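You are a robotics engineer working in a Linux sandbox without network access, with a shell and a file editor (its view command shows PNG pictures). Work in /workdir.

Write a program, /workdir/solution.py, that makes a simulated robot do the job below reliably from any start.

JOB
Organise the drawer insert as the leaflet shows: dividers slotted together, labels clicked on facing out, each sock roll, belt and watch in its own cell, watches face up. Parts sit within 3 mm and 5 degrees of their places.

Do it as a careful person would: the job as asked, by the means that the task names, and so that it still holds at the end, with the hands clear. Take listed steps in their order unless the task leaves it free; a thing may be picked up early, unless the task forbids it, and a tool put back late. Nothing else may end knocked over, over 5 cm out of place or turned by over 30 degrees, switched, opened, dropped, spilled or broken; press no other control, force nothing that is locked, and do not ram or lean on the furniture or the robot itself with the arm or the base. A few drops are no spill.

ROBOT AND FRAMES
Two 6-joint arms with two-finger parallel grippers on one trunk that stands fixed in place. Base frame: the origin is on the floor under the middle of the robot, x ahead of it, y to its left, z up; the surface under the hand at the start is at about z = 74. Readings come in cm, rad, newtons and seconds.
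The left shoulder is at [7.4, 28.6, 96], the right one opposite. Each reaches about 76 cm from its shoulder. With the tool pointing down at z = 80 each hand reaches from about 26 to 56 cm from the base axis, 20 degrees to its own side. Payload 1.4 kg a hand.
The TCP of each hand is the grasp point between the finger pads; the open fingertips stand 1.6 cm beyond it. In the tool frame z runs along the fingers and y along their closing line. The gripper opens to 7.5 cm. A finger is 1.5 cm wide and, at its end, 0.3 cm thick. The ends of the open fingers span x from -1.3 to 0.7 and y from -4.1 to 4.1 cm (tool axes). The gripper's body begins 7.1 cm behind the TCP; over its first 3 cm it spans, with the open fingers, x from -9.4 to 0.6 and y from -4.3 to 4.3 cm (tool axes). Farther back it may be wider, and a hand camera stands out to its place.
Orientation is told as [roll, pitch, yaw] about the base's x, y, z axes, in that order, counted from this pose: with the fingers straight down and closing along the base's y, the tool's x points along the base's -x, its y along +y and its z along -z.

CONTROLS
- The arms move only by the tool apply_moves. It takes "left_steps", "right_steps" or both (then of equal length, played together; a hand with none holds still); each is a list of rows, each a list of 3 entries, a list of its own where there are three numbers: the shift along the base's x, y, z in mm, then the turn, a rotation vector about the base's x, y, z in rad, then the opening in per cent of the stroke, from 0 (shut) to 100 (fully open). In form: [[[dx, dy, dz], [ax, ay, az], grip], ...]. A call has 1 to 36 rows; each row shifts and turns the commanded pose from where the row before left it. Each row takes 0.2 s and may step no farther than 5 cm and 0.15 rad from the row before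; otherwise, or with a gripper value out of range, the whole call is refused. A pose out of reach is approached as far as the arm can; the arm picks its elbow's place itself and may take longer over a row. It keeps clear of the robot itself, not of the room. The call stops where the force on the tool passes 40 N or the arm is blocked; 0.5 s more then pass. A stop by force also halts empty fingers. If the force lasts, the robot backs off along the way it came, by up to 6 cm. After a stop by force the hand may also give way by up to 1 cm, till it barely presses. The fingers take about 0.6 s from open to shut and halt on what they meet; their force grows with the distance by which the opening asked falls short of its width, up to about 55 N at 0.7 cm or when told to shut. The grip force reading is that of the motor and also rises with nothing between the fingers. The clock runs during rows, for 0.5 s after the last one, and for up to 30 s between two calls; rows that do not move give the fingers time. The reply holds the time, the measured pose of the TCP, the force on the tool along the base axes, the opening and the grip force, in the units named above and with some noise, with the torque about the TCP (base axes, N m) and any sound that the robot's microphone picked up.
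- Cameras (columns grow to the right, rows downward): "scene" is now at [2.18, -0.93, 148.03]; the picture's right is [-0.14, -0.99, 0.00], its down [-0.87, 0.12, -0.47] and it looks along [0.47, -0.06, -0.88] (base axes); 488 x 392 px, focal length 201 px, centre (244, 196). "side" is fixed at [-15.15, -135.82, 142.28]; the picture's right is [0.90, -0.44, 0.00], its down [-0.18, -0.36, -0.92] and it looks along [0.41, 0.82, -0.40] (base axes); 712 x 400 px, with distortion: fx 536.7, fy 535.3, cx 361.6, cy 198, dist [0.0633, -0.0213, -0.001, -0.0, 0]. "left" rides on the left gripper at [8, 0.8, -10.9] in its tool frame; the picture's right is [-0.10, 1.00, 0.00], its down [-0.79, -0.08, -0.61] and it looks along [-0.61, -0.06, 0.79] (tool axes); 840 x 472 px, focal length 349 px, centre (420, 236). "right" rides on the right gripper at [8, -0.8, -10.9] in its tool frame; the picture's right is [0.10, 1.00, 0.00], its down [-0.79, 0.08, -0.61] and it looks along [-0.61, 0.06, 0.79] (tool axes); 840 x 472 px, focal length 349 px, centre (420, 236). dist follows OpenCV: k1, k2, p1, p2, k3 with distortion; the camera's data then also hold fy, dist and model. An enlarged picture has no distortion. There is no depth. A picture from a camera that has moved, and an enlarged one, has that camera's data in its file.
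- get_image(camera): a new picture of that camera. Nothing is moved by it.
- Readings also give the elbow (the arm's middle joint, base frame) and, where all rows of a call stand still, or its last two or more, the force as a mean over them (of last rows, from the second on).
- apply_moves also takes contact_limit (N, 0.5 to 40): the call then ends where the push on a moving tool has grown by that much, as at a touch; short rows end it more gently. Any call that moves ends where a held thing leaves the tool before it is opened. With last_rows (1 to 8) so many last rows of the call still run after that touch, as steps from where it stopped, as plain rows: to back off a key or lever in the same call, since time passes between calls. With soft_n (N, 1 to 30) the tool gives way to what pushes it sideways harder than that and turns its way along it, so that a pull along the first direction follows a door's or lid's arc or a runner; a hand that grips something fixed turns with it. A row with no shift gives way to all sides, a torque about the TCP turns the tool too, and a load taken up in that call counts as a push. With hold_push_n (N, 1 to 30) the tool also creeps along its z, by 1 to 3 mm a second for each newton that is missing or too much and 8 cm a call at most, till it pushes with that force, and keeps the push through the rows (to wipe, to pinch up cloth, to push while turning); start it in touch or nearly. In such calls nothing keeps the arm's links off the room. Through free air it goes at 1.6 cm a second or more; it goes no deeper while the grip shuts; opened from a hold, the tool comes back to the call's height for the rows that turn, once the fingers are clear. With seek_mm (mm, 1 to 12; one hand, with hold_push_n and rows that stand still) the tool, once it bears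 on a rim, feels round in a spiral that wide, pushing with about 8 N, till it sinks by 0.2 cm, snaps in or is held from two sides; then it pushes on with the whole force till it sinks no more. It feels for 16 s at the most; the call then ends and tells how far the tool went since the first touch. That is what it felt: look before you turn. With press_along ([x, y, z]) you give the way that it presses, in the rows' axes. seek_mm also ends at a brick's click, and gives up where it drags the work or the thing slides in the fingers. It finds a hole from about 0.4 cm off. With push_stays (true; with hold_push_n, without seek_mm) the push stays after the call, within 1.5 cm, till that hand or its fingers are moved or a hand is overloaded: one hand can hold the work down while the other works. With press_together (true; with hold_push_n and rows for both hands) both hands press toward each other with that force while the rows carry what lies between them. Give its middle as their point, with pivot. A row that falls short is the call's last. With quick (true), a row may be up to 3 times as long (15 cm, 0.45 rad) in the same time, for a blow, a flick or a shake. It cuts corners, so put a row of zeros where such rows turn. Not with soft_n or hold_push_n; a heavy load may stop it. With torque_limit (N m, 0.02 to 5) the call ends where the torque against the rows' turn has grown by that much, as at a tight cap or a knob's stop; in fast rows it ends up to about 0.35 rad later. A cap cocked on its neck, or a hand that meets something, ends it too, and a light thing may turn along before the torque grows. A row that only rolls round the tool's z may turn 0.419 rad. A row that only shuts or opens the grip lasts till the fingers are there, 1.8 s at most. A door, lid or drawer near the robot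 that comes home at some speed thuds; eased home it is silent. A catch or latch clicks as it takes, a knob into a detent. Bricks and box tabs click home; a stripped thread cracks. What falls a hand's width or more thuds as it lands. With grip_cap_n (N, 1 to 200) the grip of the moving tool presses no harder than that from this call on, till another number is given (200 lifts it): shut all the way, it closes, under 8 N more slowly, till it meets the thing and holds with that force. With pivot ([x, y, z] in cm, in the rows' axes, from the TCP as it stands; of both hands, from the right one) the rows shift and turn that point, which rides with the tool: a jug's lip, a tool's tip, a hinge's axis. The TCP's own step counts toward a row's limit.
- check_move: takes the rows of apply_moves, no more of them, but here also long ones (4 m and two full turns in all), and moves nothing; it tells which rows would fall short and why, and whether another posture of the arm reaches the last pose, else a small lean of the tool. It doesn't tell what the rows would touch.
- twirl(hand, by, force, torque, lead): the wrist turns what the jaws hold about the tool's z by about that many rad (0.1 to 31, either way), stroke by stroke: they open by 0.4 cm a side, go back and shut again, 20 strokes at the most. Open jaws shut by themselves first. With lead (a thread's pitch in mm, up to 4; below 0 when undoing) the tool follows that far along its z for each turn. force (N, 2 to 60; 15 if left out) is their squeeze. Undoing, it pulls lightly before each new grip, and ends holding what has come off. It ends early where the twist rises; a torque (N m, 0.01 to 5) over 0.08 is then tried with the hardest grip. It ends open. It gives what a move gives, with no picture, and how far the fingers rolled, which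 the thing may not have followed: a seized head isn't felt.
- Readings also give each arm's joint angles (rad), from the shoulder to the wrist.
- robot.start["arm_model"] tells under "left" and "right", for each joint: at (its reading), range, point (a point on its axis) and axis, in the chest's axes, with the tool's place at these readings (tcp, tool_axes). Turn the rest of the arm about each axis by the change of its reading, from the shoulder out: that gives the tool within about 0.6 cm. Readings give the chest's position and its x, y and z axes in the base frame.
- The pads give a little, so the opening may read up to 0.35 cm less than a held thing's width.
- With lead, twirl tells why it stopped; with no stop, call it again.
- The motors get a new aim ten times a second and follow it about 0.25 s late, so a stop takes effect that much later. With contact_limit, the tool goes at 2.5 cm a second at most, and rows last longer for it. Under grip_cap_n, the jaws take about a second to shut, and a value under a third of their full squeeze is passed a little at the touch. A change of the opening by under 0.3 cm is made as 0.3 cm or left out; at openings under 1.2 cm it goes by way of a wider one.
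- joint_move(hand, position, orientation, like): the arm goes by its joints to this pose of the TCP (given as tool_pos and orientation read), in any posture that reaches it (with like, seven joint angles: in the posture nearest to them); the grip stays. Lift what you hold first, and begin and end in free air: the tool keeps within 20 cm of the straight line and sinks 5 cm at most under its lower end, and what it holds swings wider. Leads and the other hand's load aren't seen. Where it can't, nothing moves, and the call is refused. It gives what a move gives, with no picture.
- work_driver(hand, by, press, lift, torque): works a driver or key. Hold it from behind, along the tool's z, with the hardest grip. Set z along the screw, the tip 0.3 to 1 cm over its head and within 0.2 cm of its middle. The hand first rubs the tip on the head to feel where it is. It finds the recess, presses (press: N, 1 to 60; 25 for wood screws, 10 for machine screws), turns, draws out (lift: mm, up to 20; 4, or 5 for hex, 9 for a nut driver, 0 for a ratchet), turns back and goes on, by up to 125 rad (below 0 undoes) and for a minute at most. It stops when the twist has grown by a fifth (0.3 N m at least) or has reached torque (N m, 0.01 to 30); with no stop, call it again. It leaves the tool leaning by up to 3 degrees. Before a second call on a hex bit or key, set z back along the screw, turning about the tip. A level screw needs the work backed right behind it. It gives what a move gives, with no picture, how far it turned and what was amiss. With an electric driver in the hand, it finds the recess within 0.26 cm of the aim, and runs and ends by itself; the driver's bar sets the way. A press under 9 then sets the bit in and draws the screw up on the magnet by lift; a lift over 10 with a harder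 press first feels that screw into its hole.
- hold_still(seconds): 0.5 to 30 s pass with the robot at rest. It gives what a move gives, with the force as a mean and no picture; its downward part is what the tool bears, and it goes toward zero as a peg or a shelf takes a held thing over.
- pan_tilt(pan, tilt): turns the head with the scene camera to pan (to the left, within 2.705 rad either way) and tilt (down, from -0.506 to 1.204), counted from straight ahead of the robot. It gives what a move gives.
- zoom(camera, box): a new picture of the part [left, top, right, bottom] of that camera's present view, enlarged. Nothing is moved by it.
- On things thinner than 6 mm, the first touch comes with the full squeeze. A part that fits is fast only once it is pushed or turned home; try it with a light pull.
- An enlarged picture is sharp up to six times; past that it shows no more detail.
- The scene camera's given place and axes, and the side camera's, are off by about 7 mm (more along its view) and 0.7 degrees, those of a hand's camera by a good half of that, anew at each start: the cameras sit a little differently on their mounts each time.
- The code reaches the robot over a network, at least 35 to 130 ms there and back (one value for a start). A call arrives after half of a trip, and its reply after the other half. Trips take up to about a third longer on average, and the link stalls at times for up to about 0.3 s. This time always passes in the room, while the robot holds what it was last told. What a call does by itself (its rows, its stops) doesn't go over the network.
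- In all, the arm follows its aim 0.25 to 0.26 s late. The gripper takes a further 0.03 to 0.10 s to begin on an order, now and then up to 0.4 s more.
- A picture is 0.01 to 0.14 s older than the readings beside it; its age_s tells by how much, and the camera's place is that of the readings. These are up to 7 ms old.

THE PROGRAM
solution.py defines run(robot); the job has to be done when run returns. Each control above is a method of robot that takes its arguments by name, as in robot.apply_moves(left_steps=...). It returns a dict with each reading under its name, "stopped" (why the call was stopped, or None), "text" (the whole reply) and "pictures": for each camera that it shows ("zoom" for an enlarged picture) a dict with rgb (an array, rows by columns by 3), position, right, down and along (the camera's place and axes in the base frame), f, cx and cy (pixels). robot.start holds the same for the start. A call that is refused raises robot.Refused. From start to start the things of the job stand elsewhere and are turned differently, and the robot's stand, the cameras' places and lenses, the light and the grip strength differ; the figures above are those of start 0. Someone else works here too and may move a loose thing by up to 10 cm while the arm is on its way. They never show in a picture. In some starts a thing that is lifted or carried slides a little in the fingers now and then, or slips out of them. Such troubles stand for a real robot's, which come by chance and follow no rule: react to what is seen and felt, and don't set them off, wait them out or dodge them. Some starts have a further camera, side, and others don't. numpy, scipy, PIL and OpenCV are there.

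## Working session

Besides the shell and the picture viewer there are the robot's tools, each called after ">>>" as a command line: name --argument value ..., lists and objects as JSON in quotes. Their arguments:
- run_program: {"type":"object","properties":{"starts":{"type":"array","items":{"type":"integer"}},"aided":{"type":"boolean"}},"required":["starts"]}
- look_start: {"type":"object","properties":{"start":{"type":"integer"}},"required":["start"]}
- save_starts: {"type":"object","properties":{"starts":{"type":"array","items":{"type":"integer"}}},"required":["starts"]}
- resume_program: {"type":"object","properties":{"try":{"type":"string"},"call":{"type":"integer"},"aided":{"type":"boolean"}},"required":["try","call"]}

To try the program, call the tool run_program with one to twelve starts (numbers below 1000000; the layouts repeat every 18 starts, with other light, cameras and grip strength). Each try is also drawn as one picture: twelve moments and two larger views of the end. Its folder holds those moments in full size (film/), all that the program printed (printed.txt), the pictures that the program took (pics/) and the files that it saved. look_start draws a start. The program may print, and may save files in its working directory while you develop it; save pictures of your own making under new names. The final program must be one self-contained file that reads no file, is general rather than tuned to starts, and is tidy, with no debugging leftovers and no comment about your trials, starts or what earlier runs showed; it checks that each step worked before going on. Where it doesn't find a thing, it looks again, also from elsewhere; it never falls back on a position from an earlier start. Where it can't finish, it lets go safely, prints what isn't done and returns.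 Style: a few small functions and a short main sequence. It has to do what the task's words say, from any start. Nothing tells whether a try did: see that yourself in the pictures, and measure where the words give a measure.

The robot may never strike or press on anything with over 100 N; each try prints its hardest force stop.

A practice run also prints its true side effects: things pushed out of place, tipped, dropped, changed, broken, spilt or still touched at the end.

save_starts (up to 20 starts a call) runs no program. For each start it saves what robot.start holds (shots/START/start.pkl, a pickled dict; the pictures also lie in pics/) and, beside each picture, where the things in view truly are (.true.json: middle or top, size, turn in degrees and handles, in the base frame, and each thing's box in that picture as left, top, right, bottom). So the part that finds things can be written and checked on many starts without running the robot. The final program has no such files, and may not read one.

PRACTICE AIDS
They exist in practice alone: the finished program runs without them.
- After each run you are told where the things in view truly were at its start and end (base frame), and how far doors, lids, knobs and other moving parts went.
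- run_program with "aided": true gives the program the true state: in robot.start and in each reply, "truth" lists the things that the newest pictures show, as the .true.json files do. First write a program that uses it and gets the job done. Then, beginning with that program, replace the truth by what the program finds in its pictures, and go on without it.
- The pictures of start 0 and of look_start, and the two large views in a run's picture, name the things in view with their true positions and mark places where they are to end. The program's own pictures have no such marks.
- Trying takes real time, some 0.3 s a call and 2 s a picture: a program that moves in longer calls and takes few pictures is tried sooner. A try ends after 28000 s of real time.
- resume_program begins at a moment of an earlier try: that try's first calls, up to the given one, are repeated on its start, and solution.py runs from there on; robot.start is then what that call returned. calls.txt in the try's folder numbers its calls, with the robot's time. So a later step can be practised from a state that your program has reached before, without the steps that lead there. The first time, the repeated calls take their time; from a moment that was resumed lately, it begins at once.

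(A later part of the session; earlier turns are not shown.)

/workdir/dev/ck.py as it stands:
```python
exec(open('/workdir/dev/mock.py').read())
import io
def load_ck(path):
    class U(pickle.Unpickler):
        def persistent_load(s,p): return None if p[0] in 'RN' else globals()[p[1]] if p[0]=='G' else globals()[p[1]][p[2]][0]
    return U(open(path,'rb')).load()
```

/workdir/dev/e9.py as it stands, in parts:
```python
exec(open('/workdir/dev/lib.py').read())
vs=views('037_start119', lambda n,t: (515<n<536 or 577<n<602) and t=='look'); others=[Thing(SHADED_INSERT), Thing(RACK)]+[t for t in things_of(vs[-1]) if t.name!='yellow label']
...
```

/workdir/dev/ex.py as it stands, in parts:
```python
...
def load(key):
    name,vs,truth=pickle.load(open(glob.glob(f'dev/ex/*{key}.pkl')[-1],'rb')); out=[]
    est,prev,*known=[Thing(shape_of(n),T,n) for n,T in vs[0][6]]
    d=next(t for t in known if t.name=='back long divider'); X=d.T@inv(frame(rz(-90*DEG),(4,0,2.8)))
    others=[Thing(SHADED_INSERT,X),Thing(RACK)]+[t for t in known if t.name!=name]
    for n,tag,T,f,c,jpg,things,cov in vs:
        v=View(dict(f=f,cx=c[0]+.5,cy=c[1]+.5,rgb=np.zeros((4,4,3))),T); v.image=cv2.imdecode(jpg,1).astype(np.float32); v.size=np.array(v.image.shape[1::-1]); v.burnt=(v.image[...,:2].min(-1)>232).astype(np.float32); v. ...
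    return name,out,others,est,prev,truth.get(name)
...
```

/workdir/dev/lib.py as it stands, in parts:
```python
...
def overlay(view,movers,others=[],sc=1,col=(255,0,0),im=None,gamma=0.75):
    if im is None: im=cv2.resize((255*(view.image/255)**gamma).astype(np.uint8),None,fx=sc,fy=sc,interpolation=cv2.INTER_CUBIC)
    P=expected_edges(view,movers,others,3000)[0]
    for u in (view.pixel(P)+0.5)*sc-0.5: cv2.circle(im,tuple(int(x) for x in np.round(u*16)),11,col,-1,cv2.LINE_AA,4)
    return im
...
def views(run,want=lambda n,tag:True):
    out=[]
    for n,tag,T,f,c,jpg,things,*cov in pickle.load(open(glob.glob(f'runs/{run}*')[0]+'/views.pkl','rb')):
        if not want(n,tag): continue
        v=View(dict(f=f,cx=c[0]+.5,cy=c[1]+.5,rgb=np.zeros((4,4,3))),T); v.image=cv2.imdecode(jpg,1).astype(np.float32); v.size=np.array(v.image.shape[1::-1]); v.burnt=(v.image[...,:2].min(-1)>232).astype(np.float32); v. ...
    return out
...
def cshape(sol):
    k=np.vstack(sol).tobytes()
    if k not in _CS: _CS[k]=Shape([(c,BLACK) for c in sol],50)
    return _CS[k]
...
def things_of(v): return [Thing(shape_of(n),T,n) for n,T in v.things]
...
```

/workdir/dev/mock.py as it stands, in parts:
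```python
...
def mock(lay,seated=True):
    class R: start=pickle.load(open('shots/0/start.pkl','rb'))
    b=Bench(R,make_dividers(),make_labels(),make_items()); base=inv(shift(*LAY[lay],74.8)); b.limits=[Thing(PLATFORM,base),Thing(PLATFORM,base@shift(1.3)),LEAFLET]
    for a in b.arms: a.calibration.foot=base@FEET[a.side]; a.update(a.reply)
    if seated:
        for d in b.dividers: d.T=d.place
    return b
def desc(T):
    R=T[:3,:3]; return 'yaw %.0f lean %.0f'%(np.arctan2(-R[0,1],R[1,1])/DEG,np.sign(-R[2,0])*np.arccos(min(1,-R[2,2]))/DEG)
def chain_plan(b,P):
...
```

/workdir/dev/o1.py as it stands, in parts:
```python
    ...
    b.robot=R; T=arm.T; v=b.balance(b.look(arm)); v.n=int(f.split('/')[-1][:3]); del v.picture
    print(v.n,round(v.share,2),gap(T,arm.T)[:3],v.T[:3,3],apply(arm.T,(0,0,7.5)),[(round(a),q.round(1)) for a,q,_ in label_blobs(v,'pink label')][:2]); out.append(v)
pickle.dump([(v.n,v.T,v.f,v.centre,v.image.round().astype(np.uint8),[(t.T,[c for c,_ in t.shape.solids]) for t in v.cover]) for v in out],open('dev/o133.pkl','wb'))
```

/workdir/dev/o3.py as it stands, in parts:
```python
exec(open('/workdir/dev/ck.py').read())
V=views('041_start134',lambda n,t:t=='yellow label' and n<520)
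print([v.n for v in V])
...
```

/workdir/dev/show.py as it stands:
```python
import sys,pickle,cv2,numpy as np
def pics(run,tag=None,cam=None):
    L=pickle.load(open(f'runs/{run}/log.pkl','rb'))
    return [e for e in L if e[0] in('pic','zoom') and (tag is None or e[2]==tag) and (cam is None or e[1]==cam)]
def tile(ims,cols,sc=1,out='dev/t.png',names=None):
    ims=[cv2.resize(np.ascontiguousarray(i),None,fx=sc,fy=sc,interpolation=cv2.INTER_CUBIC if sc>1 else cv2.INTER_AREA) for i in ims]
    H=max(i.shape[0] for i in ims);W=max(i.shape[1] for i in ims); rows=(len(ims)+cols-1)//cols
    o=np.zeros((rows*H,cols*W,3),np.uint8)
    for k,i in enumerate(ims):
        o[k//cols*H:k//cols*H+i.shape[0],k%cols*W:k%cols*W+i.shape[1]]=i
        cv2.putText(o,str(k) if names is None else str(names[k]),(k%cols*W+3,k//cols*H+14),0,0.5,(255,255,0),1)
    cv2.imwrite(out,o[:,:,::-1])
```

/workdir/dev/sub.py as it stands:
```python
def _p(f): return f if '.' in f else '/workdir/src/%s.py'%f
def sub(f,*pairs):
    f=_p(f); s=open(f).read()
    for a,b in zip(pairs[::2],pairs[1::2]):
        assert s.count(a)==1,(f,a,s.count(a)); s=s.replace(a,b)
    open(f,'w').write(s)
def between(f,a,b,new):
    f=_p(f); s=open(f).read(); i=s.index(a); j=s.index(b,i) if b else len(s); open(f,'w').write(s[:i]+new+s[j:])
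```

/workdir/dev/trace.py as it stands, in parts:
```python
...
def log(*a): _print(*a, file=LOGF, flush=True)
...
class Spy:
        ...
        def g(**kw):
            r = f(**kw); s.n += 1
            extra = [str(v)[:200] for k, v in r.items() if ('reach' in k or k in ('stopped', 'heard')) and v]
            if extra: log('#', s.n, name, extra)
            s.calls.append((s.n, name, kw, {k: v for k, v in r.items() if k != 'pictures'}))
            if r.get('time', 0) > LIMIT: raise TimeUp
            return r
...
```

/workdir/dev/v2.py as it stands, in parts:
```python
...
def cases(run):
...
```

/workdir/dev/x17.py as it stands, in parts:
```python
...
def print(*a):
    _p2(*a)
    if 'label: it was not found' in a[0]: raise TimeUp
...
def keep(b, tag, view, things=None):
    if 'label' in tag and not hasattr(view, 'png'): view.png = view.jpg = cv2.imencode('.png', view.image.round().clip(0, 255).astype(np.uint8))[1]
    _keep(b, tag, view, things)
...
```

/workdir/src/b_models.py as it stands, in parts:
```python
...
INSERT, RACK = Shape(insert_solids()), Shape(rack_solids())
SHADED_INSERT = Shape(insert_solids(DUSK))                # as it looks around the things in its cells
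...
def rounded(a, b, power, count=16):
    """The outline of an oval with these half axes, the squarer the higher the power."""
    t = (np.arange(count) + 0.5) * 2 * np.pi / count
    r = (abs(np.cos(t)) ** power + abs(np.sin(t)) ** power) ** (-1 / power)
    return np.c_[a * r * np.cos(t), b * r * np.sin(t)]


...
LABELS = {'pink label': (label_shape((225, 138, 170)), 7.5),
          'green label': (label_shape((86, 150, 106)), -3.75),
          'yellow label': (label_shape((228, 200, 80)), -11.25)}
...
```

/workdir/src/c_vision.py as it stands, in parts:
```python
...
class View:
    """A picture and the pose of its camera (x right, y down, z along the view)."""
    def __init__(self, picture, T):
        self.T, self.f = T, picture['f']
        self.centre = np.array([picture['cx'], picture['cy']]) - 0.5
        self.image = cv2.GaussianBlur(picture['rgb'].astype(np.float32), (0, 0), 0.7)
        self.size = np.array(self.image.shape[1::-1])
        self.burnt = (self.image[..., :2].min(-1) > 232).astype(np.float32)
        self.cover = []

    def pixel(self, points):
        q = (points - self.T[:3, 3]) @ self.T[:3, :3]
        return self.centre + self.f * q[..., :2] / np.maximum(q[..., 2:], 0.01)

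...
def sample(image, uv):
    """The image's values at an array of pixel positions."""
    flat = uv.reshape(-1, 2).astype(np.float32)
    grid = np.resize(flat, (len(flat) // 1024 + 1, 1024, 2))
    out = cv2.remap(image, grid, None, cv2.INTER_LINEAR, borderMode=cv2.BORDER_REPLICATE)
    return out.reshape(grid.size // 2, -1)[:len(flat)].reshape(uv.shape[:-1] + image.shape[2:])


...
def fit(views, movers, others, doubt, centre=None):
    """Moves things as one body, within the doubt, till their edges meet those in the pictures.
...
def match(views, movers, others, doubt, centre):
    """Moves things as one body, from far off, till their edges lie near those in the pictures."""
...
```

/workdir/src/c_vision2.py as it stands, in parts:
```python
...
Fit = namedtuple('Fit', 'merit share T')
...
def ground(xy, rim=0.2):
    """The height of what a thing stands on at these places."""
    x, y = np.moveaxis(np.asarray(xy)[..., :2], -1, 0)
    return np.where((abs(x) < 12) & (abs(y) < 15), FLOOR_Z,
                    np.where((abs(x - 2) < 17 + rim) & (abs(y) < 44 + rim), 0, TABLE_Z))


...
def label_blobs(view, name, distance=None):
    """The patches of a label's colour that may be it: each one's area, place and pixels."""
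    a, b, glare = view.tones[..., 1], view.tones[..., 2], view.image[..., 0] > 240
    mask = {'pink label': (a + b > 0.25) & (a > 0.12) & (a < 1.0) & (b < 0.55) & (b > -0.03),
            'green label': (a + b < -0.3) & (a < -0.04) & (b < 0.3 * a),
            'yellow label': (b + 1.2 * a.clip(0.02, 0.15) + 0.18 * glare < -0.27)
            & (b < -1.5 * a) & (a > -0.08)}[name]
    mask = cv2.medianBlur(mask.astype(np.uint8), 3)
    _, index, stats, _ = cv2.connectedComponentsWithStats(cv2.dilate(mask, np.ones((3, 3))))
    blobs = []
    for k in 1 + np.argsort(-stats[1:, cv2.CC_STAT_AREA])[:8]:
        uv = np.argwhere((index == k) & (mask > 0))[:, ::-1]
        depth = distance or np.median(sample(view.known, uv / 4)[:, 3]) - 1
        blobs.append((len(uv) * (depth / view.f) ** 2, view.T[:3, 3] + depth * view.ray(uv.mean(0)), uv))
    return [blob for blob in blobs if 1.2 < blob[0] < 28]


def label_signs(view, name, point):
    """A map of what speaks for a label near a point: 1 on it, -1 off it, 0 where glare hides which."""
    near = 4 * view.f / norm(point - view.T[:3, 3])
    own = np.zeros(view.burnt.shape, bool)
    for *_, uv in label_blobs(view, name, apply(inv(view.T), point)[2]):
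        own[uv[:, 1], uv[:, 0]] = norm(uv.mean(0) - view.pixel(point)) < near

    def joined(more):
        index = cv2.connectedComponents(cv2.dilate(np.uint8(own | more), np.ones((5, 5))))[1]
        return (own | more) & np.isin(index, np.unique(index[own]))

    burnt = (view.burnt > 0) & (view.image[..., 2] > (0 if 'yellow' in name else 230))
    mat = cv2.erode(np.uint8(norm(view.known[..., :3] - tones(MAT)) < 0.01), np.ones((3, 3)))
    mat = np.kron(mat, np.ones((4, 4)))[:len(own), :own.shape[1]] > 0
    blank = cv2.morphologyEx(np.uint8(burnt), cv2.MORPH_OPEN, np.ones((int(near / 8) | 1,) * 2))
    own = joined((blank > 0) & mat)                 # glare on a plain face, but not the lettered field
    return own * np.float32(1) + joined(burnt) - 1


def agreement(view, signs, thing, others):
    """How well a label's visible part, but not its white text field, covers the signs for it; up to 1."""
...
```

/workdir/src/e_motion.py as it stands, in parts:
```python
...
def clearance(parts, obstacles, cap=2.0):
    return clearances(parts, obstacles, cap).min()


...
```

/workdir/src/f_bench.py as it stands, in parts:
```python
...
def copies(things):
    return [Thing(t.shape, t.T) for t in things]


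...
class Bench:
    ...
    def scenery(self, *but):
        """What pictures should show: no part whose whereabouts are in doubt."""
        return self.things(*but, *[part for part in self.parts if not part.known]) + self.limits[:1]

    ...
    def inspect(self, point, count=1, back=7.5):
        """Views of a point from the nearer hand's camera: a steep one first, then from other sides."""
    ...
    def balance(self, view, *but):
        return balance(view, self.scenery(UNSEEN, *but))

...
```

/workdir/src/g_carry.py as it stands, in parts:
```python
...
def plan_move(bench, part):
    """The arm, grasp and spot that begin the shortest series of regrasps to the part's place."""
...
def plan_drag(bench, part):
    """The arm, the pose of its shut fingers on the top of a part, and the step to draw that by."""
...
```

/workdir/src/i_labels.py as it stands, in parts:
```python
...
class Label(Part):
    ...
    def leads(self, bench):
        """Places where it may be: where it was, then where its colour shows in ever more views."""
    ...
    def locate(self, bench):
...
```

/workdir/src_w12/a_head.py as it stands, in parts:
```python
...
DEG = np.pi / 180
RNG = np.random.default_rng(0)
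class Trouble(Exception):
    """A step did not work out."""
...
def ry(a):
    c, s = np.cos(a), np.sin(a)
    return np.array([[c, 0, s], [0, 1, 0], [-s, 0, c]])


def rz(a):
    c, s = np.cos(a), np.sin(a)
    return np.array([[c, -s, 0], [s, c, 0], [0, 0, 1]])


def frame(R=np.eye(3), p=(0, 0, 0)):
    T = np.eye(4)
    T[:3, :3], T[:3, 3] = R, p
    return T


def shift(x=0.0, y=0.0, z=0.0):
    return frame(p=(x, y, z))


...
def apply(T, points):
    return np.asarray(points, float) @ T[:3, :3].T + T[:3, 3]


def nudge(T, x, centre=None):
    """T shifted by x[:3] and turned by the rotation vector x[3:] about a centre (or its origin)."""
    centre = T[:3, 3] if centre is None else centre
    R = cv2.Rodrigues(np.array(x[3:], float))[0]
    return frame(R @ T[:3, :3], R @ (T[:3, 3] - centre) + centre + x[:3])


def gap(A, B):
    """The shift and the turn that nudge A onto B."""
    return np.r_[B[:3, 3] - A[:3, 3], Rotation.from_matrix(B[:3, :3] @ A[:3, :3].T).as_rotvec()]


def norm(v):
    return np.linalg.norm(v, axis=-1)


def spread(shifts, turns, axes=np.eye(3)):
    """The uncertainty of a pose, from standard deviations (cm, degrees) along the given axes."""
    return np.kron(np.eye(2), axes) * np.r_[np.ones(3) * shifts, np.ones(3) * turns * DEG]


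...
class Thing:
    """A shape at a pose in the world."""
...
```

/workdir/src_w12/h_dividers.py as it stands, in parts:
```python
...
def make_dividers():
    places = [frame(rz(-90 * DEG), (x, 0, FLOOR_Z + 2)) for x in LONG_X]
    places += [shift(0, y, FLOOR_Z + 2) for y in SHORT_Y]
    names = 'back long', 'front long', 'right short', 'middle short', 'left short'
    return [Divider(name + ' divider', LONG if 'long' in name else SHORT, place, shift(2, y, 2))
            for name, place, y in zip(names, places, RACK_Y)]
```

View /workdir/dev/t.png

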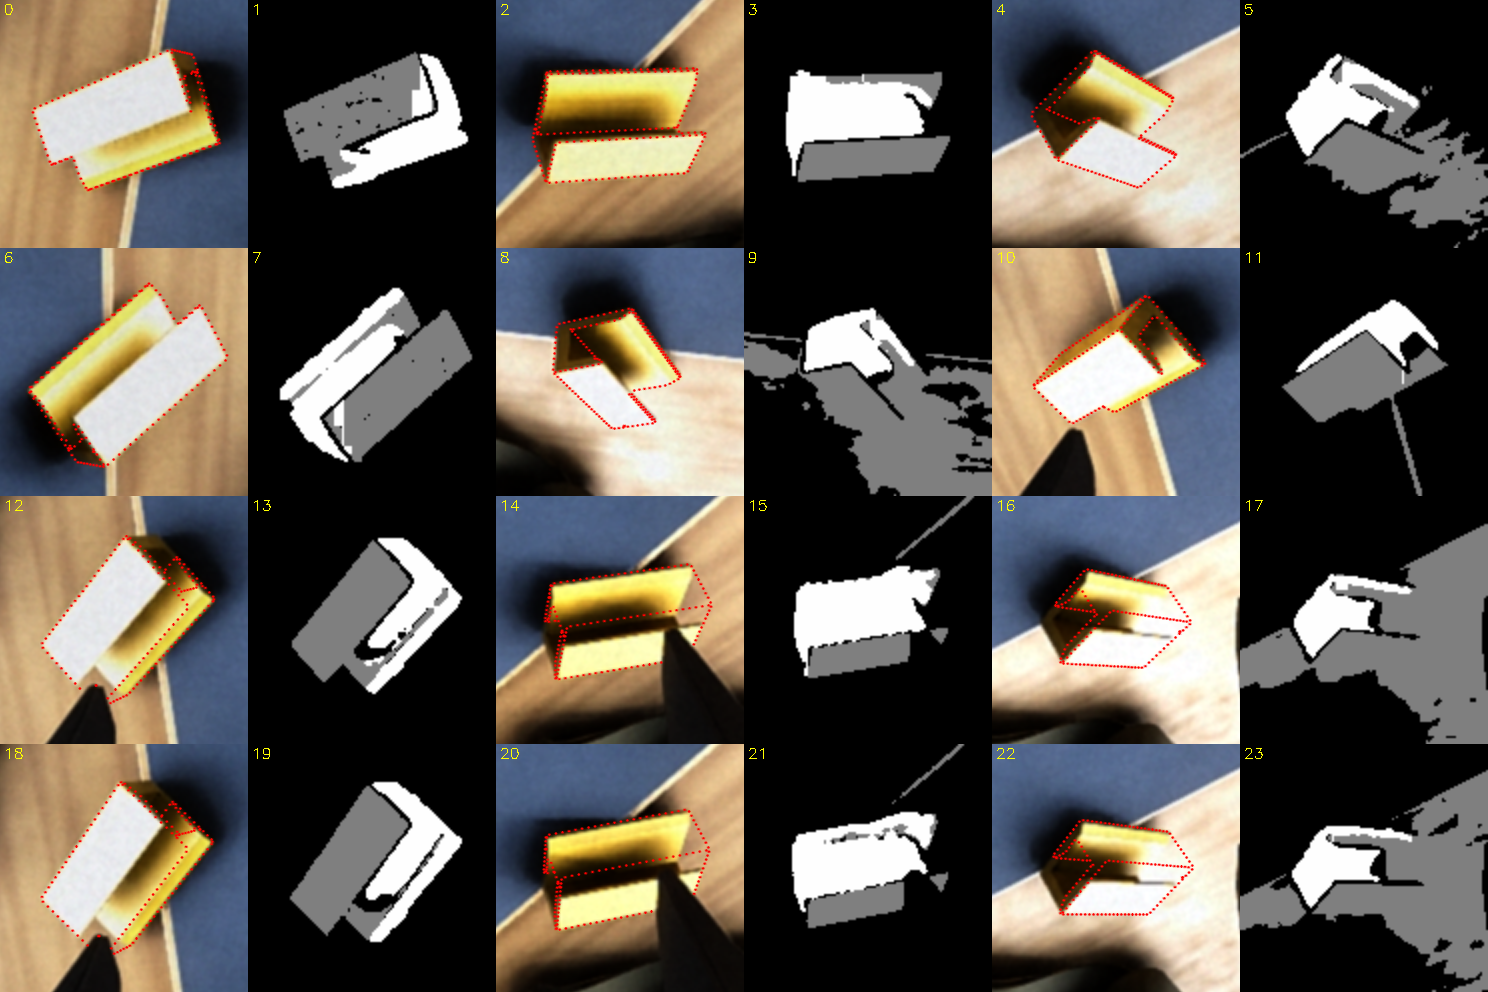

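```bash
cd /workdir && for f in $(grep -l "DRAG.*label" runs/*/log.txt); do echo $f; grep "DRAG.*label\|located" $f | grep -B1 -A1 DRAG | sed 's/array//g' | cut -c1-110; done 2>&1 | head -50
cat > dev/e6.py <<'EOF'
exec(open('/workdir/dev/sub.py').read())
between('c_vision2', "def fit_label(", None, '''def outline_poses(seen, shape, point):
    """Six poses near a point in which a shape's outline fits the signs for it in each view."""
    corners, ways = shape.corners[ConvexHull(shape.corners).vertices], rounded(1, 1, 2, 24)
    inner, outer = [np.array([(np.argwhere(signs >= sign)[:, ::-1] @ ways.T).max(0) + 0.5
                              for signs in seen.values()]) for sign in (1, 0)]

    def misses(x, T):
        points = apply(nudge(T, x), corners)
        far = np.array([(view.pixel(points) @ ways.T).max(0) for view in seen])
        over = 0.1 * (far - inner) + 0.9 * np.minimum(far - inner, 0) + 0.5 * (far - outer).clip(0)
        return np.r_[over.ravel(), 30 * np.minimum(points[:, 2] - ground(points, -0.3), 0)]

    guesses = []
    for R in Rotation.create_group('O').as_matrix():
        best = least_squares(misses, np.zeros(6), loss='soft_l1', max_nfev=25, args=[frame(R, point)])
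        T = nudge(frame(R, point), best.x)
        if all(norm(gap(T, other)[3:]) > 0.3 for _, other in guesses):
            guesses.append((best.cost, T))
    return [T for _, T in sorted(guesses, key=lambda g: g[0])[:6]]


def fit_label(views, name, point, others, likely):
    """The best fit of the label near a point to these views, and how much better it is than other ones."""
    shape, fits = LABELS[name][0], []
    seen = {view: signs for view in views for signs in [label_signs(view, name, point)] if signs.max() > 0}
    if len(seen) < 2:
        return Fit(0.0, 0.0, None), 0.0

    def consider(T, afar):
        label = Thing(shape, T)
        if afar:
            match(list(seen), [label], others, spread(0.2, 8), label.middle())
        share = fit(list(seen), [label], others, spread(0.1, 3), label.middle())[0]
        covered = np.mean([agreement(view, signs, label, others) for view, signs in seen.items()])
        afloat = max(0, abs(clearance([label], others)) - 0.1)
        fits.append(Fit(share + covered - afloat - 0.04 * afar + 0.15 * (T is likely), share, label.T))
        return max(fits, key=lambda f: f.merit)

    for T, afar in itertools.product(outline_poses(seen, shape, point) + [likely] * (likely is not None), (0, 1)):
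        best = consider(T, afar)
    if best.merit < 1.45:
        middle, T = Thing(shape).middle(), best.T
        for turn, flip in itertools.product((0, 90, 180, 270), (0, 180)):
            best = consider(T @ frame(ry(turn * DEG) @ rz(flip * DEG), middle) @ shift(*-middle), 1)
    log('   fit_label', round(best.merit, 2))
    return best, best.merit - max([0] + [f.merit for f in fits if norm(gap(f.T, best.T)[3:]) > 0.5])
''')
between('i_labels', "    def locate(self, bench):", "    def colour_test", '''    def locate(self, bench):
        for rank, point in enumerate(self.leads(bench)):
            for count in (3, 6):
                views = bench.inspect(point, count)
                best, lead = fit_label(views, self.name, point, bench.scenery(self), self.T)
                if best.T is None and rank or best.share > 0.6 and best.merit > 1.15 and lead > 0.1:
                    break
                if best.share > 0.35:
                    point = Thing(self.shape, best.T).middle()
            for v in views: keep(None, self.name, v, [Thing(self.shape, best.T, self.name)] if best.share else [])
            log('  located', self.name, round(best.share, 2), round(lead, 2), best.share and (best.T[:3, 3], best.T[:3, 0], best.T[:3, 2]))
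            if best.share > 0.45:
                self.T = best.T
                return
        raise Trouble('it was not found')

''')
EOF
python dev/e6.py; cat > dev/o4.py <<'EOF'
exec(open('/workdir/dev/ck.py').read())
V=views('041_start134',lambda n,t:t=='yellow label' and n<520)
others=[Thing(SHADED_INSERT),Thing(RACK)]
def rep(tag,r,t): f,l=r; print(tag,'merit %.2f share %.2f lead %.2f'%(f.merit,f.share,l),f.T is not None and (f.T[:3,3],f.T[:3,0],f.T[:3,2]),'%.0fs'%(time.time()-t),flush=True)
for k in range(0,12,3):
    vs=[balance(v,others) for v in V[k:k+3]]; th=things_of(vs[0])[0]; t=time.time()
    rep(vs[0].n,fit_label(vs,th.name,th.middle(),others,None),t)
W={}
for n,T,f,c,im,cov in pickle.load(open('dev/o133.pkl','rb')):
    v=View(dict(f=f,cx=c[0]+.5,cy=c[1]+.5,rgb=im),T); v.image=im.astype(np.float32); v.cover=[Thing(cshape(s),U) for U,s in cov]; W[n]=v
for ns in ((282,286,290),(293,295,299),(303,305,307),(307,286,314),(282,286,290,303,305,314),(314,316,318)):
    vs=[balance(W[n],others) for n in ns]; t=time.time()
    rep(ns,fit_label(vs,'pink label',np.array([25.8,45.5,0.]),others,None),t)
EOF
timeout 550 python dev/o4.py | sed 's/array//g'
```

```text
runs/033_start105/log.txt
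  located yellow label 0.92 0.51 (([15.85, 41.07,  0.92]), ([-0.01, -0.01,  1.  ]), ([-0.9 ,  0.45, -0.  ]))
DRAG yellow label 457 [-1.83 -5.4 ] ('left', '[yaw 15 lean 40]')
  located yellow label 0.93 0.85 (([14.26, 36.4 ,  0.92]), ([-0.  , -0.01,  1.  ]), ([-0.91,  0.42, -0.  ]))
runs/033_start109/log.txt
  located pink label 0.91 0.66 (([10.25, 39.32,  0.92]), ([ 0.01, -0.  ,  1.  ]), ([ 1.  ,  0.01, -0.01]))
DRAG pink label 276 [-3.43 -0.68] ('left', '[yaw 75 lean 20]')
  located pink label 0.91 0.58 (([10.01, 39.31,  0.91]), ([ 0.  , -0.01,  1.  ]), ([ 1.  ,  0.02, -0.  ]))
runs/033_start98/log.txt
  located yellow label 0.78 0.51 (([19.58, 34.56,  0.74]), ([0.32, 0.  , 0.95]), ([ 0.48, -0.87, -0.16]))
DRAG yellow label 455 [-4.64 -1.58] ('left', '[yaw -0 lean 20]')
  located yellow label 0.81 0.68 (([18.46, 34.42,  0.88]), ([ 0., -0.,  1.]), ([ 0.5 , -0.87, -0.  ]))
runs/036_start107/log.txt
  located pink label 0.79 0.94 (([30.46, 46.52, -0.42]), ([ 0.98, -0.2 ,  0.06]), ([ 0.06, -0.  , -1.  ]))
DRAG pink label 293 [-5.89  0.39] ('left', '[yaw 121 lean -45]')
  located pink label 0.55 0.23 (([28.06, 46.77, -0.37]), ([-0.86,  0.06,  0.5 ]), ([-0.5 ,  0.02, -0.87]))
DRAG pink label 313 [-5.29  0.35] ('left', '[yaw 58 lean 50]')
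  located pink label 0.59 0.19 (([24.2 , 46.83,  0.15]), ([-0.05, -0.02,  1.  ]), ([ 1.  , -0.03,  0.05]))
runs/037_start123/log.txt
  located yellow label 0.88 0.73 (([15.85, 41.08,  0.91]), ([-0.01, -0.01,  1.  ]), ([-0.89,  0.45, -0.01]))
DRAG yellow label 443 [-1.83 -5.4 ] ('left', '[yaw 4 lean 40]')
  located yellow label 0.9 0.62 (([14.2 , 36.44,  0.91]), ([-0.01, -0.  ,  1.  ]), ([-0.91,  0.42, -0.01]))
runs/038_start127/log.txt
  located pink label 0.96 0.75 (([10.24, 39.32,  0.87]), ([ 0., -0.,  1.]), ([ 1.  ,  0.02, -0.  ]))
DRAG pink label 275 [-3.43 -0.68] ('left', '[yaw 81 lean 12]')
  located pink label 0.9 0.83 (([ 7.46, 38.75,  0.87]), ([ 0.  , -0.01,  1.  ]), ([ 1.  ,  0.02, -0.  ]))
runs/038_start129/log.txt
  located yellow label 0.73 0.3 (([ -5.94, -12.27,   1.31]), ([-0.96, -0.29, -0.01]), ([ 0.01, -0.  , -1.  ]))
DRAG yellow label 462 [-2.94  1.  ] ('left', '[yaw -125 lean 22]')
  located yellow label 0.81 0.81 (([ -8.37, -11.44,   1.29]), ([-0.95, -0.3 , -0.01]), ([ 0.01,  0.  , -1.  ])
DRAG yellow label 491 [-0.88  0.18] ('left', '[yaw 22 lean 0]')
  located yellow label 0.81 0.51 (([ -9.07, -11.38,   1.35]), ([-0.95, -0.32,  0.  ]), ([-0., -0., -1.]))
DRAG yellow label 518 [0.28 0.1 ] ('left', '[yaw 36 lean 0]')
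  located yellow label 0.76 0.36 (([ -9.15, -11.42,   1.31]), ([-0.95, -0.32,  0.01]), ([-0.01,  0.  , -1.  ])
DRAG yellow label 544 [0.27 0.13] ('left', '[yaw 36 lean 0]')
  located yellow label 0.76 0.36 (([ -9.28, -11.43,   1.31]), ([-0.95, -0.32,  0.01]), ([-0.01,  0.  , -1.  ])
runs/041_start134/log.txt
  located yellow label 0.79 0.48 (([19.6 , 34.55,  0.75]), ([ 0.31, -0.  ,  0.95]), ([ 0.48, -0.87, -0.16]))
DRAG yellow label 450 [-4.64 -1.58] ('left', '[yaw -2 lean 22]')
  located yellow label 0.73 0.79 (([19.53, 34.39,  0.77]), ([ 0.33, -0.01,  0.94]), ([ 0.52, -0.83, -0.19]))
DRAG yellow label 472 [-4.61 -0.92] ('left', '[yaw 12 lean 22]')
  located yellow label 0.55 0.32 (([19.  , 35.5 ,  0.93]), ([-0.27, -0.  , -0.96]), ([-0.61,  0.78,  0.17]))
DRAG yellow label 492 [-4.81 -0.96] ('left', '[yaw 12 lean 22]')
  located yellow label 0.55 0.29 (([19.13, 35.31,  0.86]), ([-0.25, -0.01, -0.97]), ([-0.66,  0.74,  0.16]))
450 merit 1.40 share 0.78 lead 0.52 (([19.6 , 34.55,  0.75]), ([ 0.31, -0.  ,  0.95]), ([ 0.47, -0.87, -0.16])) 7s
472 merit 1.20 share 0.74 lead 0.44 (([19.52, 34.37,  0.78]), ([ 0.33, -0.01,  0.94]), ([ 0.52, -0.83, -0.19])) 7s
492 merit 1.45 share 0.82 lead 0.39 (([19.92, 34.33,  0.65]), ([0.28, 0.  , 0.96]), ([ 0.6 , -0.78, -0.18])) 4s
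514 merit 1.44 share 0.82 lead 0.42 (([20.12, 34.2 ,  0.59]), ([0.27, 0.  , 0.96]), ([ 0.64, -0.74, -0.18])) 7s
(282, 286, 290) merit 0.92 share 0.36 lead 0.10 (([26.05, 45.57,  0.02]), ([-0.44, -0.21, -0.87]), ([-0.63, -0.62,  0.46])) 6s
(293, 295, 299) merit 0.95 share 0.37 lead 0.23 (([26.06, 45.51,  0.06]), ([-0.4 , -0.24, -0.89]), ([-0.7 , -0.54,  0.46])) 7s
(303, 305, 307) merit 0.65 share 0.29 lead 0.04 (([25.98, 45.38, -0.05]), ([-0.65, -0.38, -0.66]), ([-0.48, -0.47,  0.74])) 6s
(307, 286, 314) merit 0.71 share 0.27 lead 0.13 (([26.04, 45.44, -0.05]), ([-0.51, -0.28, -0.81]), ([-0.57, -0.6 ,  0.56])) 7s
(282, 286, 290, 303, 305, 314) merit 0.72 share 0.29 lead 0.19 (([26.09, 45.56, -0.16]), ([-0.43, -0.26, -0.86]), ([-0.61, -0.62,  0.49])) 9s
(314, 316, 318) merit 0.60 share 0.43 lead 0.08 (([25.43, 45.39,  0.16]), ([-0.41, -0.3 , -0.86]), ([-0.4 , -0.79,  0.47])) 6s
```

```bash
cd /workdir && cat > dev/o5.py <<'EOF'
exec(open('/workdir/dev/ck.py').read())
others=[Thing(SHADED_INSERT),Thing(RACK)]
W={}
for n,T,f,c,im,cov in pickle.load(open('dev/o133.pkl','rb')):
    v=View(dict(f=f,cx=c[0]+.5,cy=c[1]+.5,rgb=im),T); v.image=im.astype(np.float32); v.cover=[Thing(cshape(s),U) for U,s in cov]; W[n]=v
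vs=[balance(W[n],others) for n in (282,286,290,303,305,307,314,316,318)]
res=[]
for yaw in range(0,360,30):
    th=Thing(LABELS['pink label'][0],frame(rz(yaw*DEG)@ry(-np.pi/2),(26,45.5,.04))@shift(z=.75),'pink label')
    match(vs[:3],[th],others,spread([.5,.5,.05],[1,1,15]),th.middle()); s=fit(vs[:3],[th],others,spread(.1,3),th.middle())[0]; res.append((s,th))
s,th=max(res,key=lambda r:r[0]); print(np.array([r[0] for r in res]),th.T)
ims=[]
for v in vs:
    s=label_signs(v,th.name,th.middle()); print(round(agreement(v,s,th,others),2),round(fit([v],copies([th]),others,spread(.001,.01))[0],2),round(fit([v],copies([th]),others,spread(.15,.01))[0],2),sample(v.image,v.pixel(apply(th.T,[(.84,0,-.3)]))),sample(v.tones,v.pixel(apply(th.T,[(.84,0,-.3),(-.84,0,3)]))).ravel())
    c=v.pixel(th.middle()).astype(int); sl=np.s_[max(0,c[1]-62):c[1]+62,max(0,c[0]-62):c[0]+62]
    im=overlay(v,[th],others,2,gamma=1.6)[max(0,c[1]-62)*2:(c[1]+62)*2,max(0,c[0]-62)*2:(c[0]+62)*2]
    ims+=[im,cv2.resize(np.dstack([(s[sl]+1)*127]*3).astype(np.uint8),None,fx=2,fy=2)]
tile(ims,6)
EOF
timeout 300 python dev/o5.py
```

```text
[0.34 0.34 0.33 0.36 0.04 0.13 0.48 0.35 0.27 0.15 0.25 0.3 ] [[-0.01  0.59  0.81 27.01]
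 [-0.03 -0.81  0.59 46.16]
 [ 1.   -0.02  0.03  0.15]
 [ 0.    0.    0.    1.  ]]
0.13 0.24 0.55 [[223.65 221.69 220.81]] [ 5.16  0.01  0.    5.09  0.06 -0.13]
0.08 0.58 0.61 [[215.81 212.88 213.  ]] [ 5.08  0.02  0.    4.96  0.1  -0.14]
0.36 0.65 0.74 [[210.   196.56 208.08]] [ 5.07  0.07  0.11  4.91  0.15 -0.15]
-0.87 0.55 0.63 [[228. 226. 226.]] [ 5.16  0.04 -0.11  5.16  0.05 -0.12]
0.54 0.35 0.43 [[213.06 210.39 210.06]] [ 5.01  0.03 -0.02  5.01  0.04 -0.02]
0.22 0.25 0.56 [[220.   217.73 217.79]] [ 5.07  0.01  0.02  4.93  0.14 -0.14]
0.08 0.46 0.74 [[250.   247.95 247.74]] [ 5.28  0.04 -0.13  5.22  0.12 -0.13]
-0.6 0.31 0.61 [[218.59 216.59 216.  ]] [ 5.05  0.09 -0.15  4.27  0.52 -0.16]
0.51 0.41 0.6 [[217.15 215.63 215.63]] [ 5.14 -0.03  0.05  5.14  0.02  0.05]
```

View /workdir/dev/t.png

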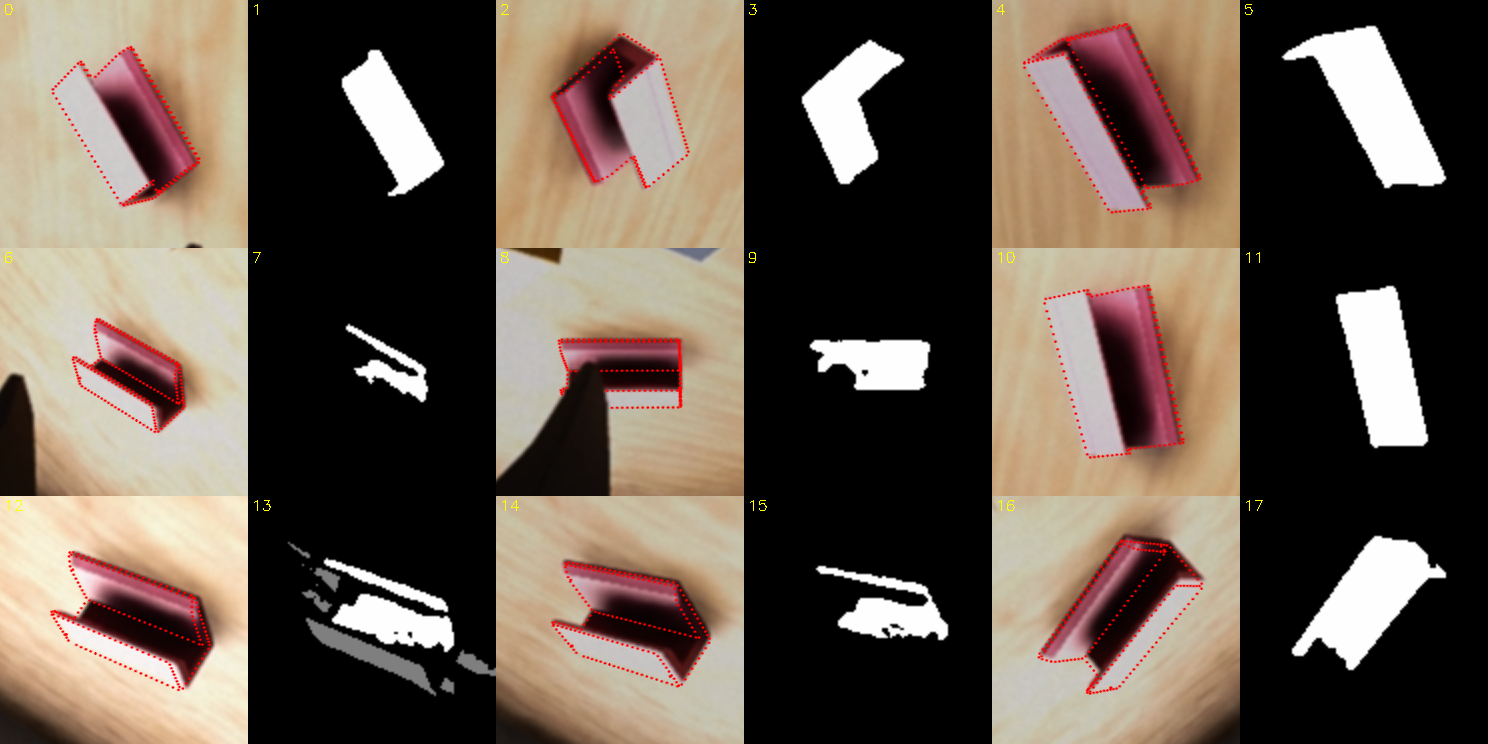

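```bash
cd /workdir && cat > dev/e7.py <<'EOF'
exec(open('/workdir/dev/sub.py').read())
sub('c_vision', '''        self.burnt = (self.image[..., :2].min(-1) > 232).astype(np.float32)
''', '''        self.white = np.percentile(self.image[::2, ::2].max(-1), 99.9).clip(205, 250)   # where highlights clip
        self.burnt = (self.image[..., :2].min(-1) > 0.93 * self.white).astype(np.float32)
''')
sub('c_vision2', "view.image[..., 0] > 240", "view.image[..., 0] > 0.96 * view.white",
'''    burnt = (view.burnt > 0) & (view.image[..., 2] > (0 if 'yellow' in name else 230))
''', '''    strongest = np.argsort(LABELS[name][0].solids[0][1])[1:]
    burnt = view.image[..., strongest].min(-1) > 0.92 * view.white
''')
sub('/workdir/dev/lib.py', "v.burnt=(v.image[...,:2].min(-1)>232).astype(np.float32);", "v.white=np.percentile(v.image[::2,::2].max(-1),99.9).clip(205,250); v.burnt=(v.image[...,:2].min(-1)>.93*v.white).astype(np.float32);")
EOF
python dev/e7.py; timeout 550 python dev/o4.py | sed 's/array//g'
cat > dev/o6.py <<'EOF'
exec(open('/workdir/dev/ck.py').read())
runs=sorted(d.split('/')[1] for p in ('033','037','041','036') for d in glob.glob('runs/%s*/views.pkl'%p))[int(sys.argv[1])::2]
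div=[Thing(d.shape,d.place) for d in make_dividers()]
for r in runs:
    V=views(r+'/',lambda n,t:t in LABELS) if 0 else views(r,lambda n,t:t in LABELS)
    first={}
    for n in sorted({v.n for v in V}):
        vs=[v for v in V if v.n==n]
        if not vs[0].things: continue
        first[vs[0].tag]=first.get(vs[0].tag,0)+1
        if first[vs[0].tag]>1 and n%3: continue
        others=[Thing(SHADED_INSERT),Thing(RACK)]+div
        vs=[balance(v,others) for v in vs]; th=things_of(vs[0])[0]
        f,l=fit_label(vs,th.name,th.middle()+RNG.normal(size=3)*.4,others,None)
        g=gap(th.T,f.T) if f.T is not None else np.ones(6)*9
        print(r,n,th.name,len(vs),'merit %.2f share %.2f lead %.2f d %.2f %.0f white %.0f'%(f.merit,f.share,l,norm(g[:3]),norm(g[3:])/DEG,min(v.white for v in vs)),th.T[:3,3],flush=True)
EOF
(timeout 1500 python dev/o6.py 0 > dev/o6_0.txt 2>&1 & timeout 1500 python dev/o6.py 1 > dev/o6_1.txt 2>&1; wait); cat dev/o6_?.txt | wc -l; cat dev/o6_?.txt | awk '$7<1.3 || $9<0.6 || $11<0.15 || $14>8'
```

```text
450 merit 1.35 share 0.79 lead 0.52 (([19.6 , 34.55,  0.75]), ([ 0.31, -0.  ,  0.95]), ([ 0.47, -0.87, -0.16])) 7s
472 merit 1.21 share 0.74 lead 0.60 (([19.52, 34.37,  0.78]), ([ 0.33, -0.01,  0.94]), ([ 0.52, -0.83, -0.19])) 7s
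492 merit 1.44 share 0.82 lead 0.40 (([19.92, 34.33,  0.65]), ([0.28, 0.  , 0.96]), ([ 0.6 , -0.78, -0.18])) 9s
514 merit 1.44 share 0.82 lead 0.43 (([20.12, 34.2 ,  0.59]), ([0.27, 0.  , 0.96]), ([ 0.64, -0.74, -0.18])) 8s
(282, 286, 290) merit 1.35 share 0.53 lead 0.26 (([27.05, 46.15,  0.15]), ([-0.01, -0.01,  1.  ]), ([0.82, 0.57, 0.01])) 7s
(293, 295, 299) merit 1.39 share 0.54 lead 0.26 (([27.06, 46.17,  0.14]), ([-0.01, -0.02,  1.  ]), ([0.82, 0.57, 0.01])) 9s
(303, 305, 307) merit 0.87 share 0.40 lead 0.02 (([25.96, 45.42,  0.11]), ([-0.09, -0.06, -0.99]), ([-0.82, -0.56,  0.11])) 6s
(307, 286, 314) merit 1.04 share 0.47 lead 0.20 (([27.06, 46.2 ,  0.1 ]), ([-0.02, -0.03,  1.  ]), ([0.82, 0.57, 0.03])) 8s
(282, 286, 290, 303, 305, 314) merit 1.04 share 0.55 lead 0.26 (([27.07, 46.19,  0.09]), ([-0.01, -0.01,  1.  ]), ([0.82, 0.57, 0.01])) 11s
(314, 316, 318) merit 0.93 share 0.71 lead 0.35 (([26.81, 46.21,  0.13]), ([0.01, 0.01, 1.  ]), ([ 0.82,  0.57, -0.01])) 6s
124
033_start100 361 green label 6 merit 1.39 share 0.49 lead 0.46 d 0.05 2 white 250 [-15.84  39.57   0.67]
033_start100 438 yellow label 3 merit 1.60 share 0.69 lead 0.05 d 0.01 0 white 250 [ 1.99 41.21  2.42]
033_start105 368 green label 3 merit 1.51 share 0.58 lead 0.45 d 0.02 1 white 250 [-15.54  42.8    0.79]
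036_start107 293 pink label 6 merit -0.22 share 0.49 lead -0.22 d 1.29 175 white 226 [30.46 46.52 -0.42]
037_start115 555 yellow label 3 merit 1.76 share 0.85 lead 0.14 d 0.01 0 white 250 [-8.23 15.52  5.99]
037_start119 353 green label 3 merit 1.45 share 0.57 lead 0.41 d 0.01 1 white 250 [-11.57  41.52   0.9 ]
037_start123 361 green label 3 merit 1.51 share 0.58 lead 0.45 d 0.01 1 white 248 [-15.51  42.81   0.8 ]
037_start123 402 green label 3 merit 1.54 share 0.65 lead 0.12 d 0.01 1 white 250 [-8.27 15.51  5.97]
041_start134 492 yellow label 3 merit 1.44 share 0.82 lead 0.39 d 1.51 180 white 245 [19.   35.5   0.93]
033_start101 315 pink label 3 merit 1.50 share 0.84 lead 0.10 d 0.00 0 white 248 [-8.42 15.52  5.99]
033_start101 453 yellow label 3 merit 1.16 share 0.62 lead 0.18 d 0.00 0 white 248 [ 2.67 46.35  0.08]
033_start107 446 yellow label 3 merit 1.41 share 0.66 lead 0.07 d 0.00 0 white 229 [ 2.12 45.01  0.69]
033_start111 346 green label 3 merit 1.37 share 0.51 lead 0.35 d 0.14 3 white 242 [-15.31  40.26   0.83]
033_start111 417 yellow label 3 merit 1.37 share 0.71 lead 0.02 d 0.01 0 white 239 [ 2.   41.22  2.43]
033_start97 481 yellow label 3 merit 1.26 share 0.76 lead 0.61 d 0.01 0 white 250 [20.42 38.98  0.58]
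033_start99 431 yellow label 3 merit 1.71 share 0.81 lead 0.11 d 0.01 0 white 235 [ 1.99 41.22  2.4 ]
037_start114 246 pink label 3 merit 1.38 share 0.56 lead 0.49 d 0.00 0 white 250 [20.09 43.64  0.66]
037_start114 361 green label 3 merit 1.50 share 0.57 lead 0.51 d 0.01 0 white 250 [-4.3  42.    0.93]
037_start118 341 green label 3 merit 1.43 share 0.52 lead 0.27 d 0.08 2 white 221 [-15.88  39.55   0.73]
037_start122 442 yellow label 3 merit 1.51 share 0.80 lead 0.14 d 0.01 0 white 250 [ 1.99 41.2   2.43]
041_start133 466 yellow label 6 merit 1.07 share 0.67 lead 0.25 d 0.00 0 white 206 [20.4  39.    0.61]
041_start135 241 pink label 3 merit 1.14 share 0.74 lead 0.52 d 0.00 0 white 229 [16.6  39.58  0.91]
041_start135 317 green label 3 merit 1.52 share 0.59 lead 0.46 d 0.00 0 white 218 [-2.55 43.27  0.91]
041_start135 439 yellow label 6 merit 0.98 share 0.77 lead 0.25 d 0.00 0 white 228 [ 2.02 41.24  2.37]
```

```bash
cd /workdir && cat > dev/e8.py <<'EOF'
exec(open('/workdir/dev/sub.py').read())
sub('i_labels', "best.share > 0.6 and best.merit > 1.15 and lead > 0.1:", "best.share > 0.5 and best.merit > 1.2 and lead > 0.1:",
"            if best.share > 0.45:\n", "            if best.share > 0.45 and best.merit > 0.3 or best.merit > 1:\n")
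EOF
python dev/e8.py; cat > dev/o7.py <<'EOF'
exec(open('/workdir/dev/mock.py').read())
for lay,xy in ((7,(26,45.5)),(15,(24,44)),(13,(27,38)),(8,(27,30)))[int(sys.argv[1])::2]:
  for yaw in (-144,-54,36,126):
    b=mock(lay); l=b.labels[0]; l.T=frame(rz(yaw*DEG)@ry(-np.pi/2),(*xy,.04))@shift(z=.75); b.focus=l.middle()
    s=chain_plan(b,l)
    if 'FAIL' in s:
        a,h,st=plan_drag(b,l); s+=' drag %s %s'%(a and desc(h),st)
    print(lay,xy,yaw,s[:130],flush=True)
EOF
(timeout 550 python dev/o7.py 0 & timeout 550 python dev/o7.py 1; wait) | sort
```

```text
13 (27, 38) -144 6s FAIL drag yaw 61 lean 55 [-2.26  0.45]
13 (27, 38) -54 6s FAIL drag yaw 49 lean 50 [-2.1   0.14]
13 (27, 38) 126 6s FAIL drag yaw 36 lean 50 [-2.1   0.14]
13 (27, 38) 36 6s FAIL drag yaw 48 lean 50 [-2.26  0.45]
15 (24, 44) -144 5s FAIL drag yaw 129 lean -50 [-2.04  2.33]
15 (24, 44) -54 5s FAIL drag yaw -13 lean 55 [-0.33  1.67]
15 (24, 44) 126 5s FAIL drag yaw 128 lean -50 [-0.33  1.67]
15 (24, 44) 36 5s FAIL drag yaw -14 lean 55 [-2.04  2.33]
7 (26, 45.5) -144 6s FAIL drag yaw 45 lean 45 [-5.29  2.61]
7 (26, 45.5) -54 6s FAIL drag yaw 45 lean 45 [-3.5   1.72]
7 (26, 45.5) 126 6s FAIL drag yaw 45 lean 45 [-3.5   1.72]
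7 (26, 45.5) 36 6s FAIL drag yaw 45 lean 45 [-5.29  2.61]
8 (27, 30) -144 6s FAIL drag yaw 6 lean 35 [-2.26  0.45]
8 (27, 30) -54 9s l w1.6 c0.7 [yaw 36 lean 30 e1.0/1.0] -> set_(2,28)[yaw -0 lean 30 e1.0/1.0] | l w4.4 c0.0 [yaw -90 lean 0 e1.0/1.0] -> set_(2,
8 (27, 30) 126 7s FAIL drag yaw 6 lean 35 [-2.1   0.14]
8 (27, 30) 36 6s FAIL drag yaw 6 lean 30 [-2.26  0.45]
```

```bash
cd /workdir && grep -h "located" runs/03[137]*/log.txt runs/041*/log.txt | sed 's/array//g' | python -c "
import sys,re,collections
c=collections.Counter()
for l in sys.stdin:
    m=re.findall(r'\[([^\]]*)\]',l)
    if m:
        p=[float(x) for x in m[0].split(',')]
        if p[0]>12: c[(round(p[0]),round(p[1]))]+=1
print(sorted(c.items()))"; cat > dev/o7.py <<'EOF'
exec(open('/workdir/dev/mock.py').read())
rg=np.random.default_rng(3); cases=[]
while len(cases)<28:
    lay,p0=[(7,(18,45)),(7,(20,39)),(8,(19.6,34.5)),(15,(16,41)),(6,(20,43.6)),(17,(22,46)),(9,(16.6,39.6))][len(cases)%7]
    a=rg.uniform(0,6.3); xy=p0+rg.uniform(4,10)*np.array([np.cos(a),np.sin(a)]); yaw=rg.uniform(-180,180)
    if xy[0]>21.6 or xy[1]>46.7 and xy[0]>17: cases.append((lay,xy,yaw))
for lay,xy,yaw in cases[int(sys.argv[1])::2]:
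    b=mock(lay); l=b.labels[0]; l.T=frame(rz(yaw*DEG)@ry(-np.pi/2),(*xy,.04))@shift(z=.75); s=''
    for k in range(5):
        b.focus=l.middle(); a,g,sp=plan_move(b,l)
        if a: s+=' OK w%.1f %s'%(g.width,desc(l.T@g.T)); break
        a,h,st=plan_drag(b,l)
        if not a or k==4: s+=' FAIL'; break
        s+=' %s'%st.round(1); l.T=shift(*st)@l.T
    print(lay,xy.round(),round(yaw),s,flush=True)
EOF
(timeout 570 python dev/o7.py 0 & timeout 570 python dev/o7.py 1; wait) | sort
```

```text
[((14, 36), 2), ((14, 40), 2), ((15, 46), 1), ((16, 39), 2), ((16, 41), 5), ((17, 40), 3), ((17, 43), 2), ((18, 34), 1), ((18, 45), 3), ((19, 35), 1), ((19, 36), 1), ((19, 37), 1), ((20, 34), 1), ((20, 35), 3), ((20, 39), 3), ((20, 44), 2), ((21, 34), 1), ((21, 44), 1)]
15 [20. 49.] 91  [-5.9  0.4] OK w1.6 yaw 1 lean 45
15 [22. 40.] -67  [1.7 1.5] [0.2 2.5] [-0.1  1.7] [-4.4  3.9] FAIL
15 [22. 41.] 97  [0.9 2.7] [-3.9  4.4] [-5.9  0.4] OK w1.6 yaw 7 lean 38
15 [25. 38.] 88  [-0.7  0. ] FAIL
17 [23. 42.] 75  OK w1.6 yaw -15 lean 38
17 [24. 38.] -161  FAIL
17 [25. 52.] -34  [-5.9 -0.4] OK w4.4 yaw -34 lean 45
17 [27. 40.] 52  [-2.1  0.4] [-0.1  0.9] [0.1 1.1] [-0.1  0.9] FAIL
6 [23. 40.] 167  OK w4.4 yaw -13 lean 38
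6 [24. 35.] -89  OK w1.6 yaw 1 lean 30
6 [26. 38.] 17  OK w4.4 yaw 17 lean 38
6 [26. 39.] -10  OK w4.4 yaw -10 lean 30
7 [22. 40.] -7  OK w4.4 yaw -7 lean 38
7 [23. 36.] 32  OK w4.4 yaw 32 lean 38
7 [23. 45.] 13  OK w4.4 yaw 13 lean 38
7 [23. 48.] 108  OK w1.6 yaw 18 lean 38
7 [25. 43.] 6  OK w4.4 yaw 6 lean 38
7 [25. 44.] 13  OK w4.4 yaw 13 lean 38
7 [25. 46.] -75  [-4.9  3.3] OK w1.6 yaw 15 lean 38
7 [26. 43.] -103  OK w1.6 yaw -13 lean 45
8 [24. 30.] 22  OK w4.4 yaw 22 lean 38
8 [24. 42.] 158  OK w4.4 yaw -22 lean 38
8 [25. 33.] 53  OK w1.6 yaw -37 lean 30
8 [26. 31.] 88  OK w1.6 yaw -2 lean 22
9 [18. 48.] 57  OK w4.4 yaw 57 lean 38
9 [19. 49.] -134  OK w4.4 yaw 46 lean 38
9 [22. 37.] -127  OK w1.6 yaw -37 lean 38
9 [25. 44.] 135  [-0.5  1.6] [-3.9  4.4] OK w1.6 yaw 45 lean 38
```

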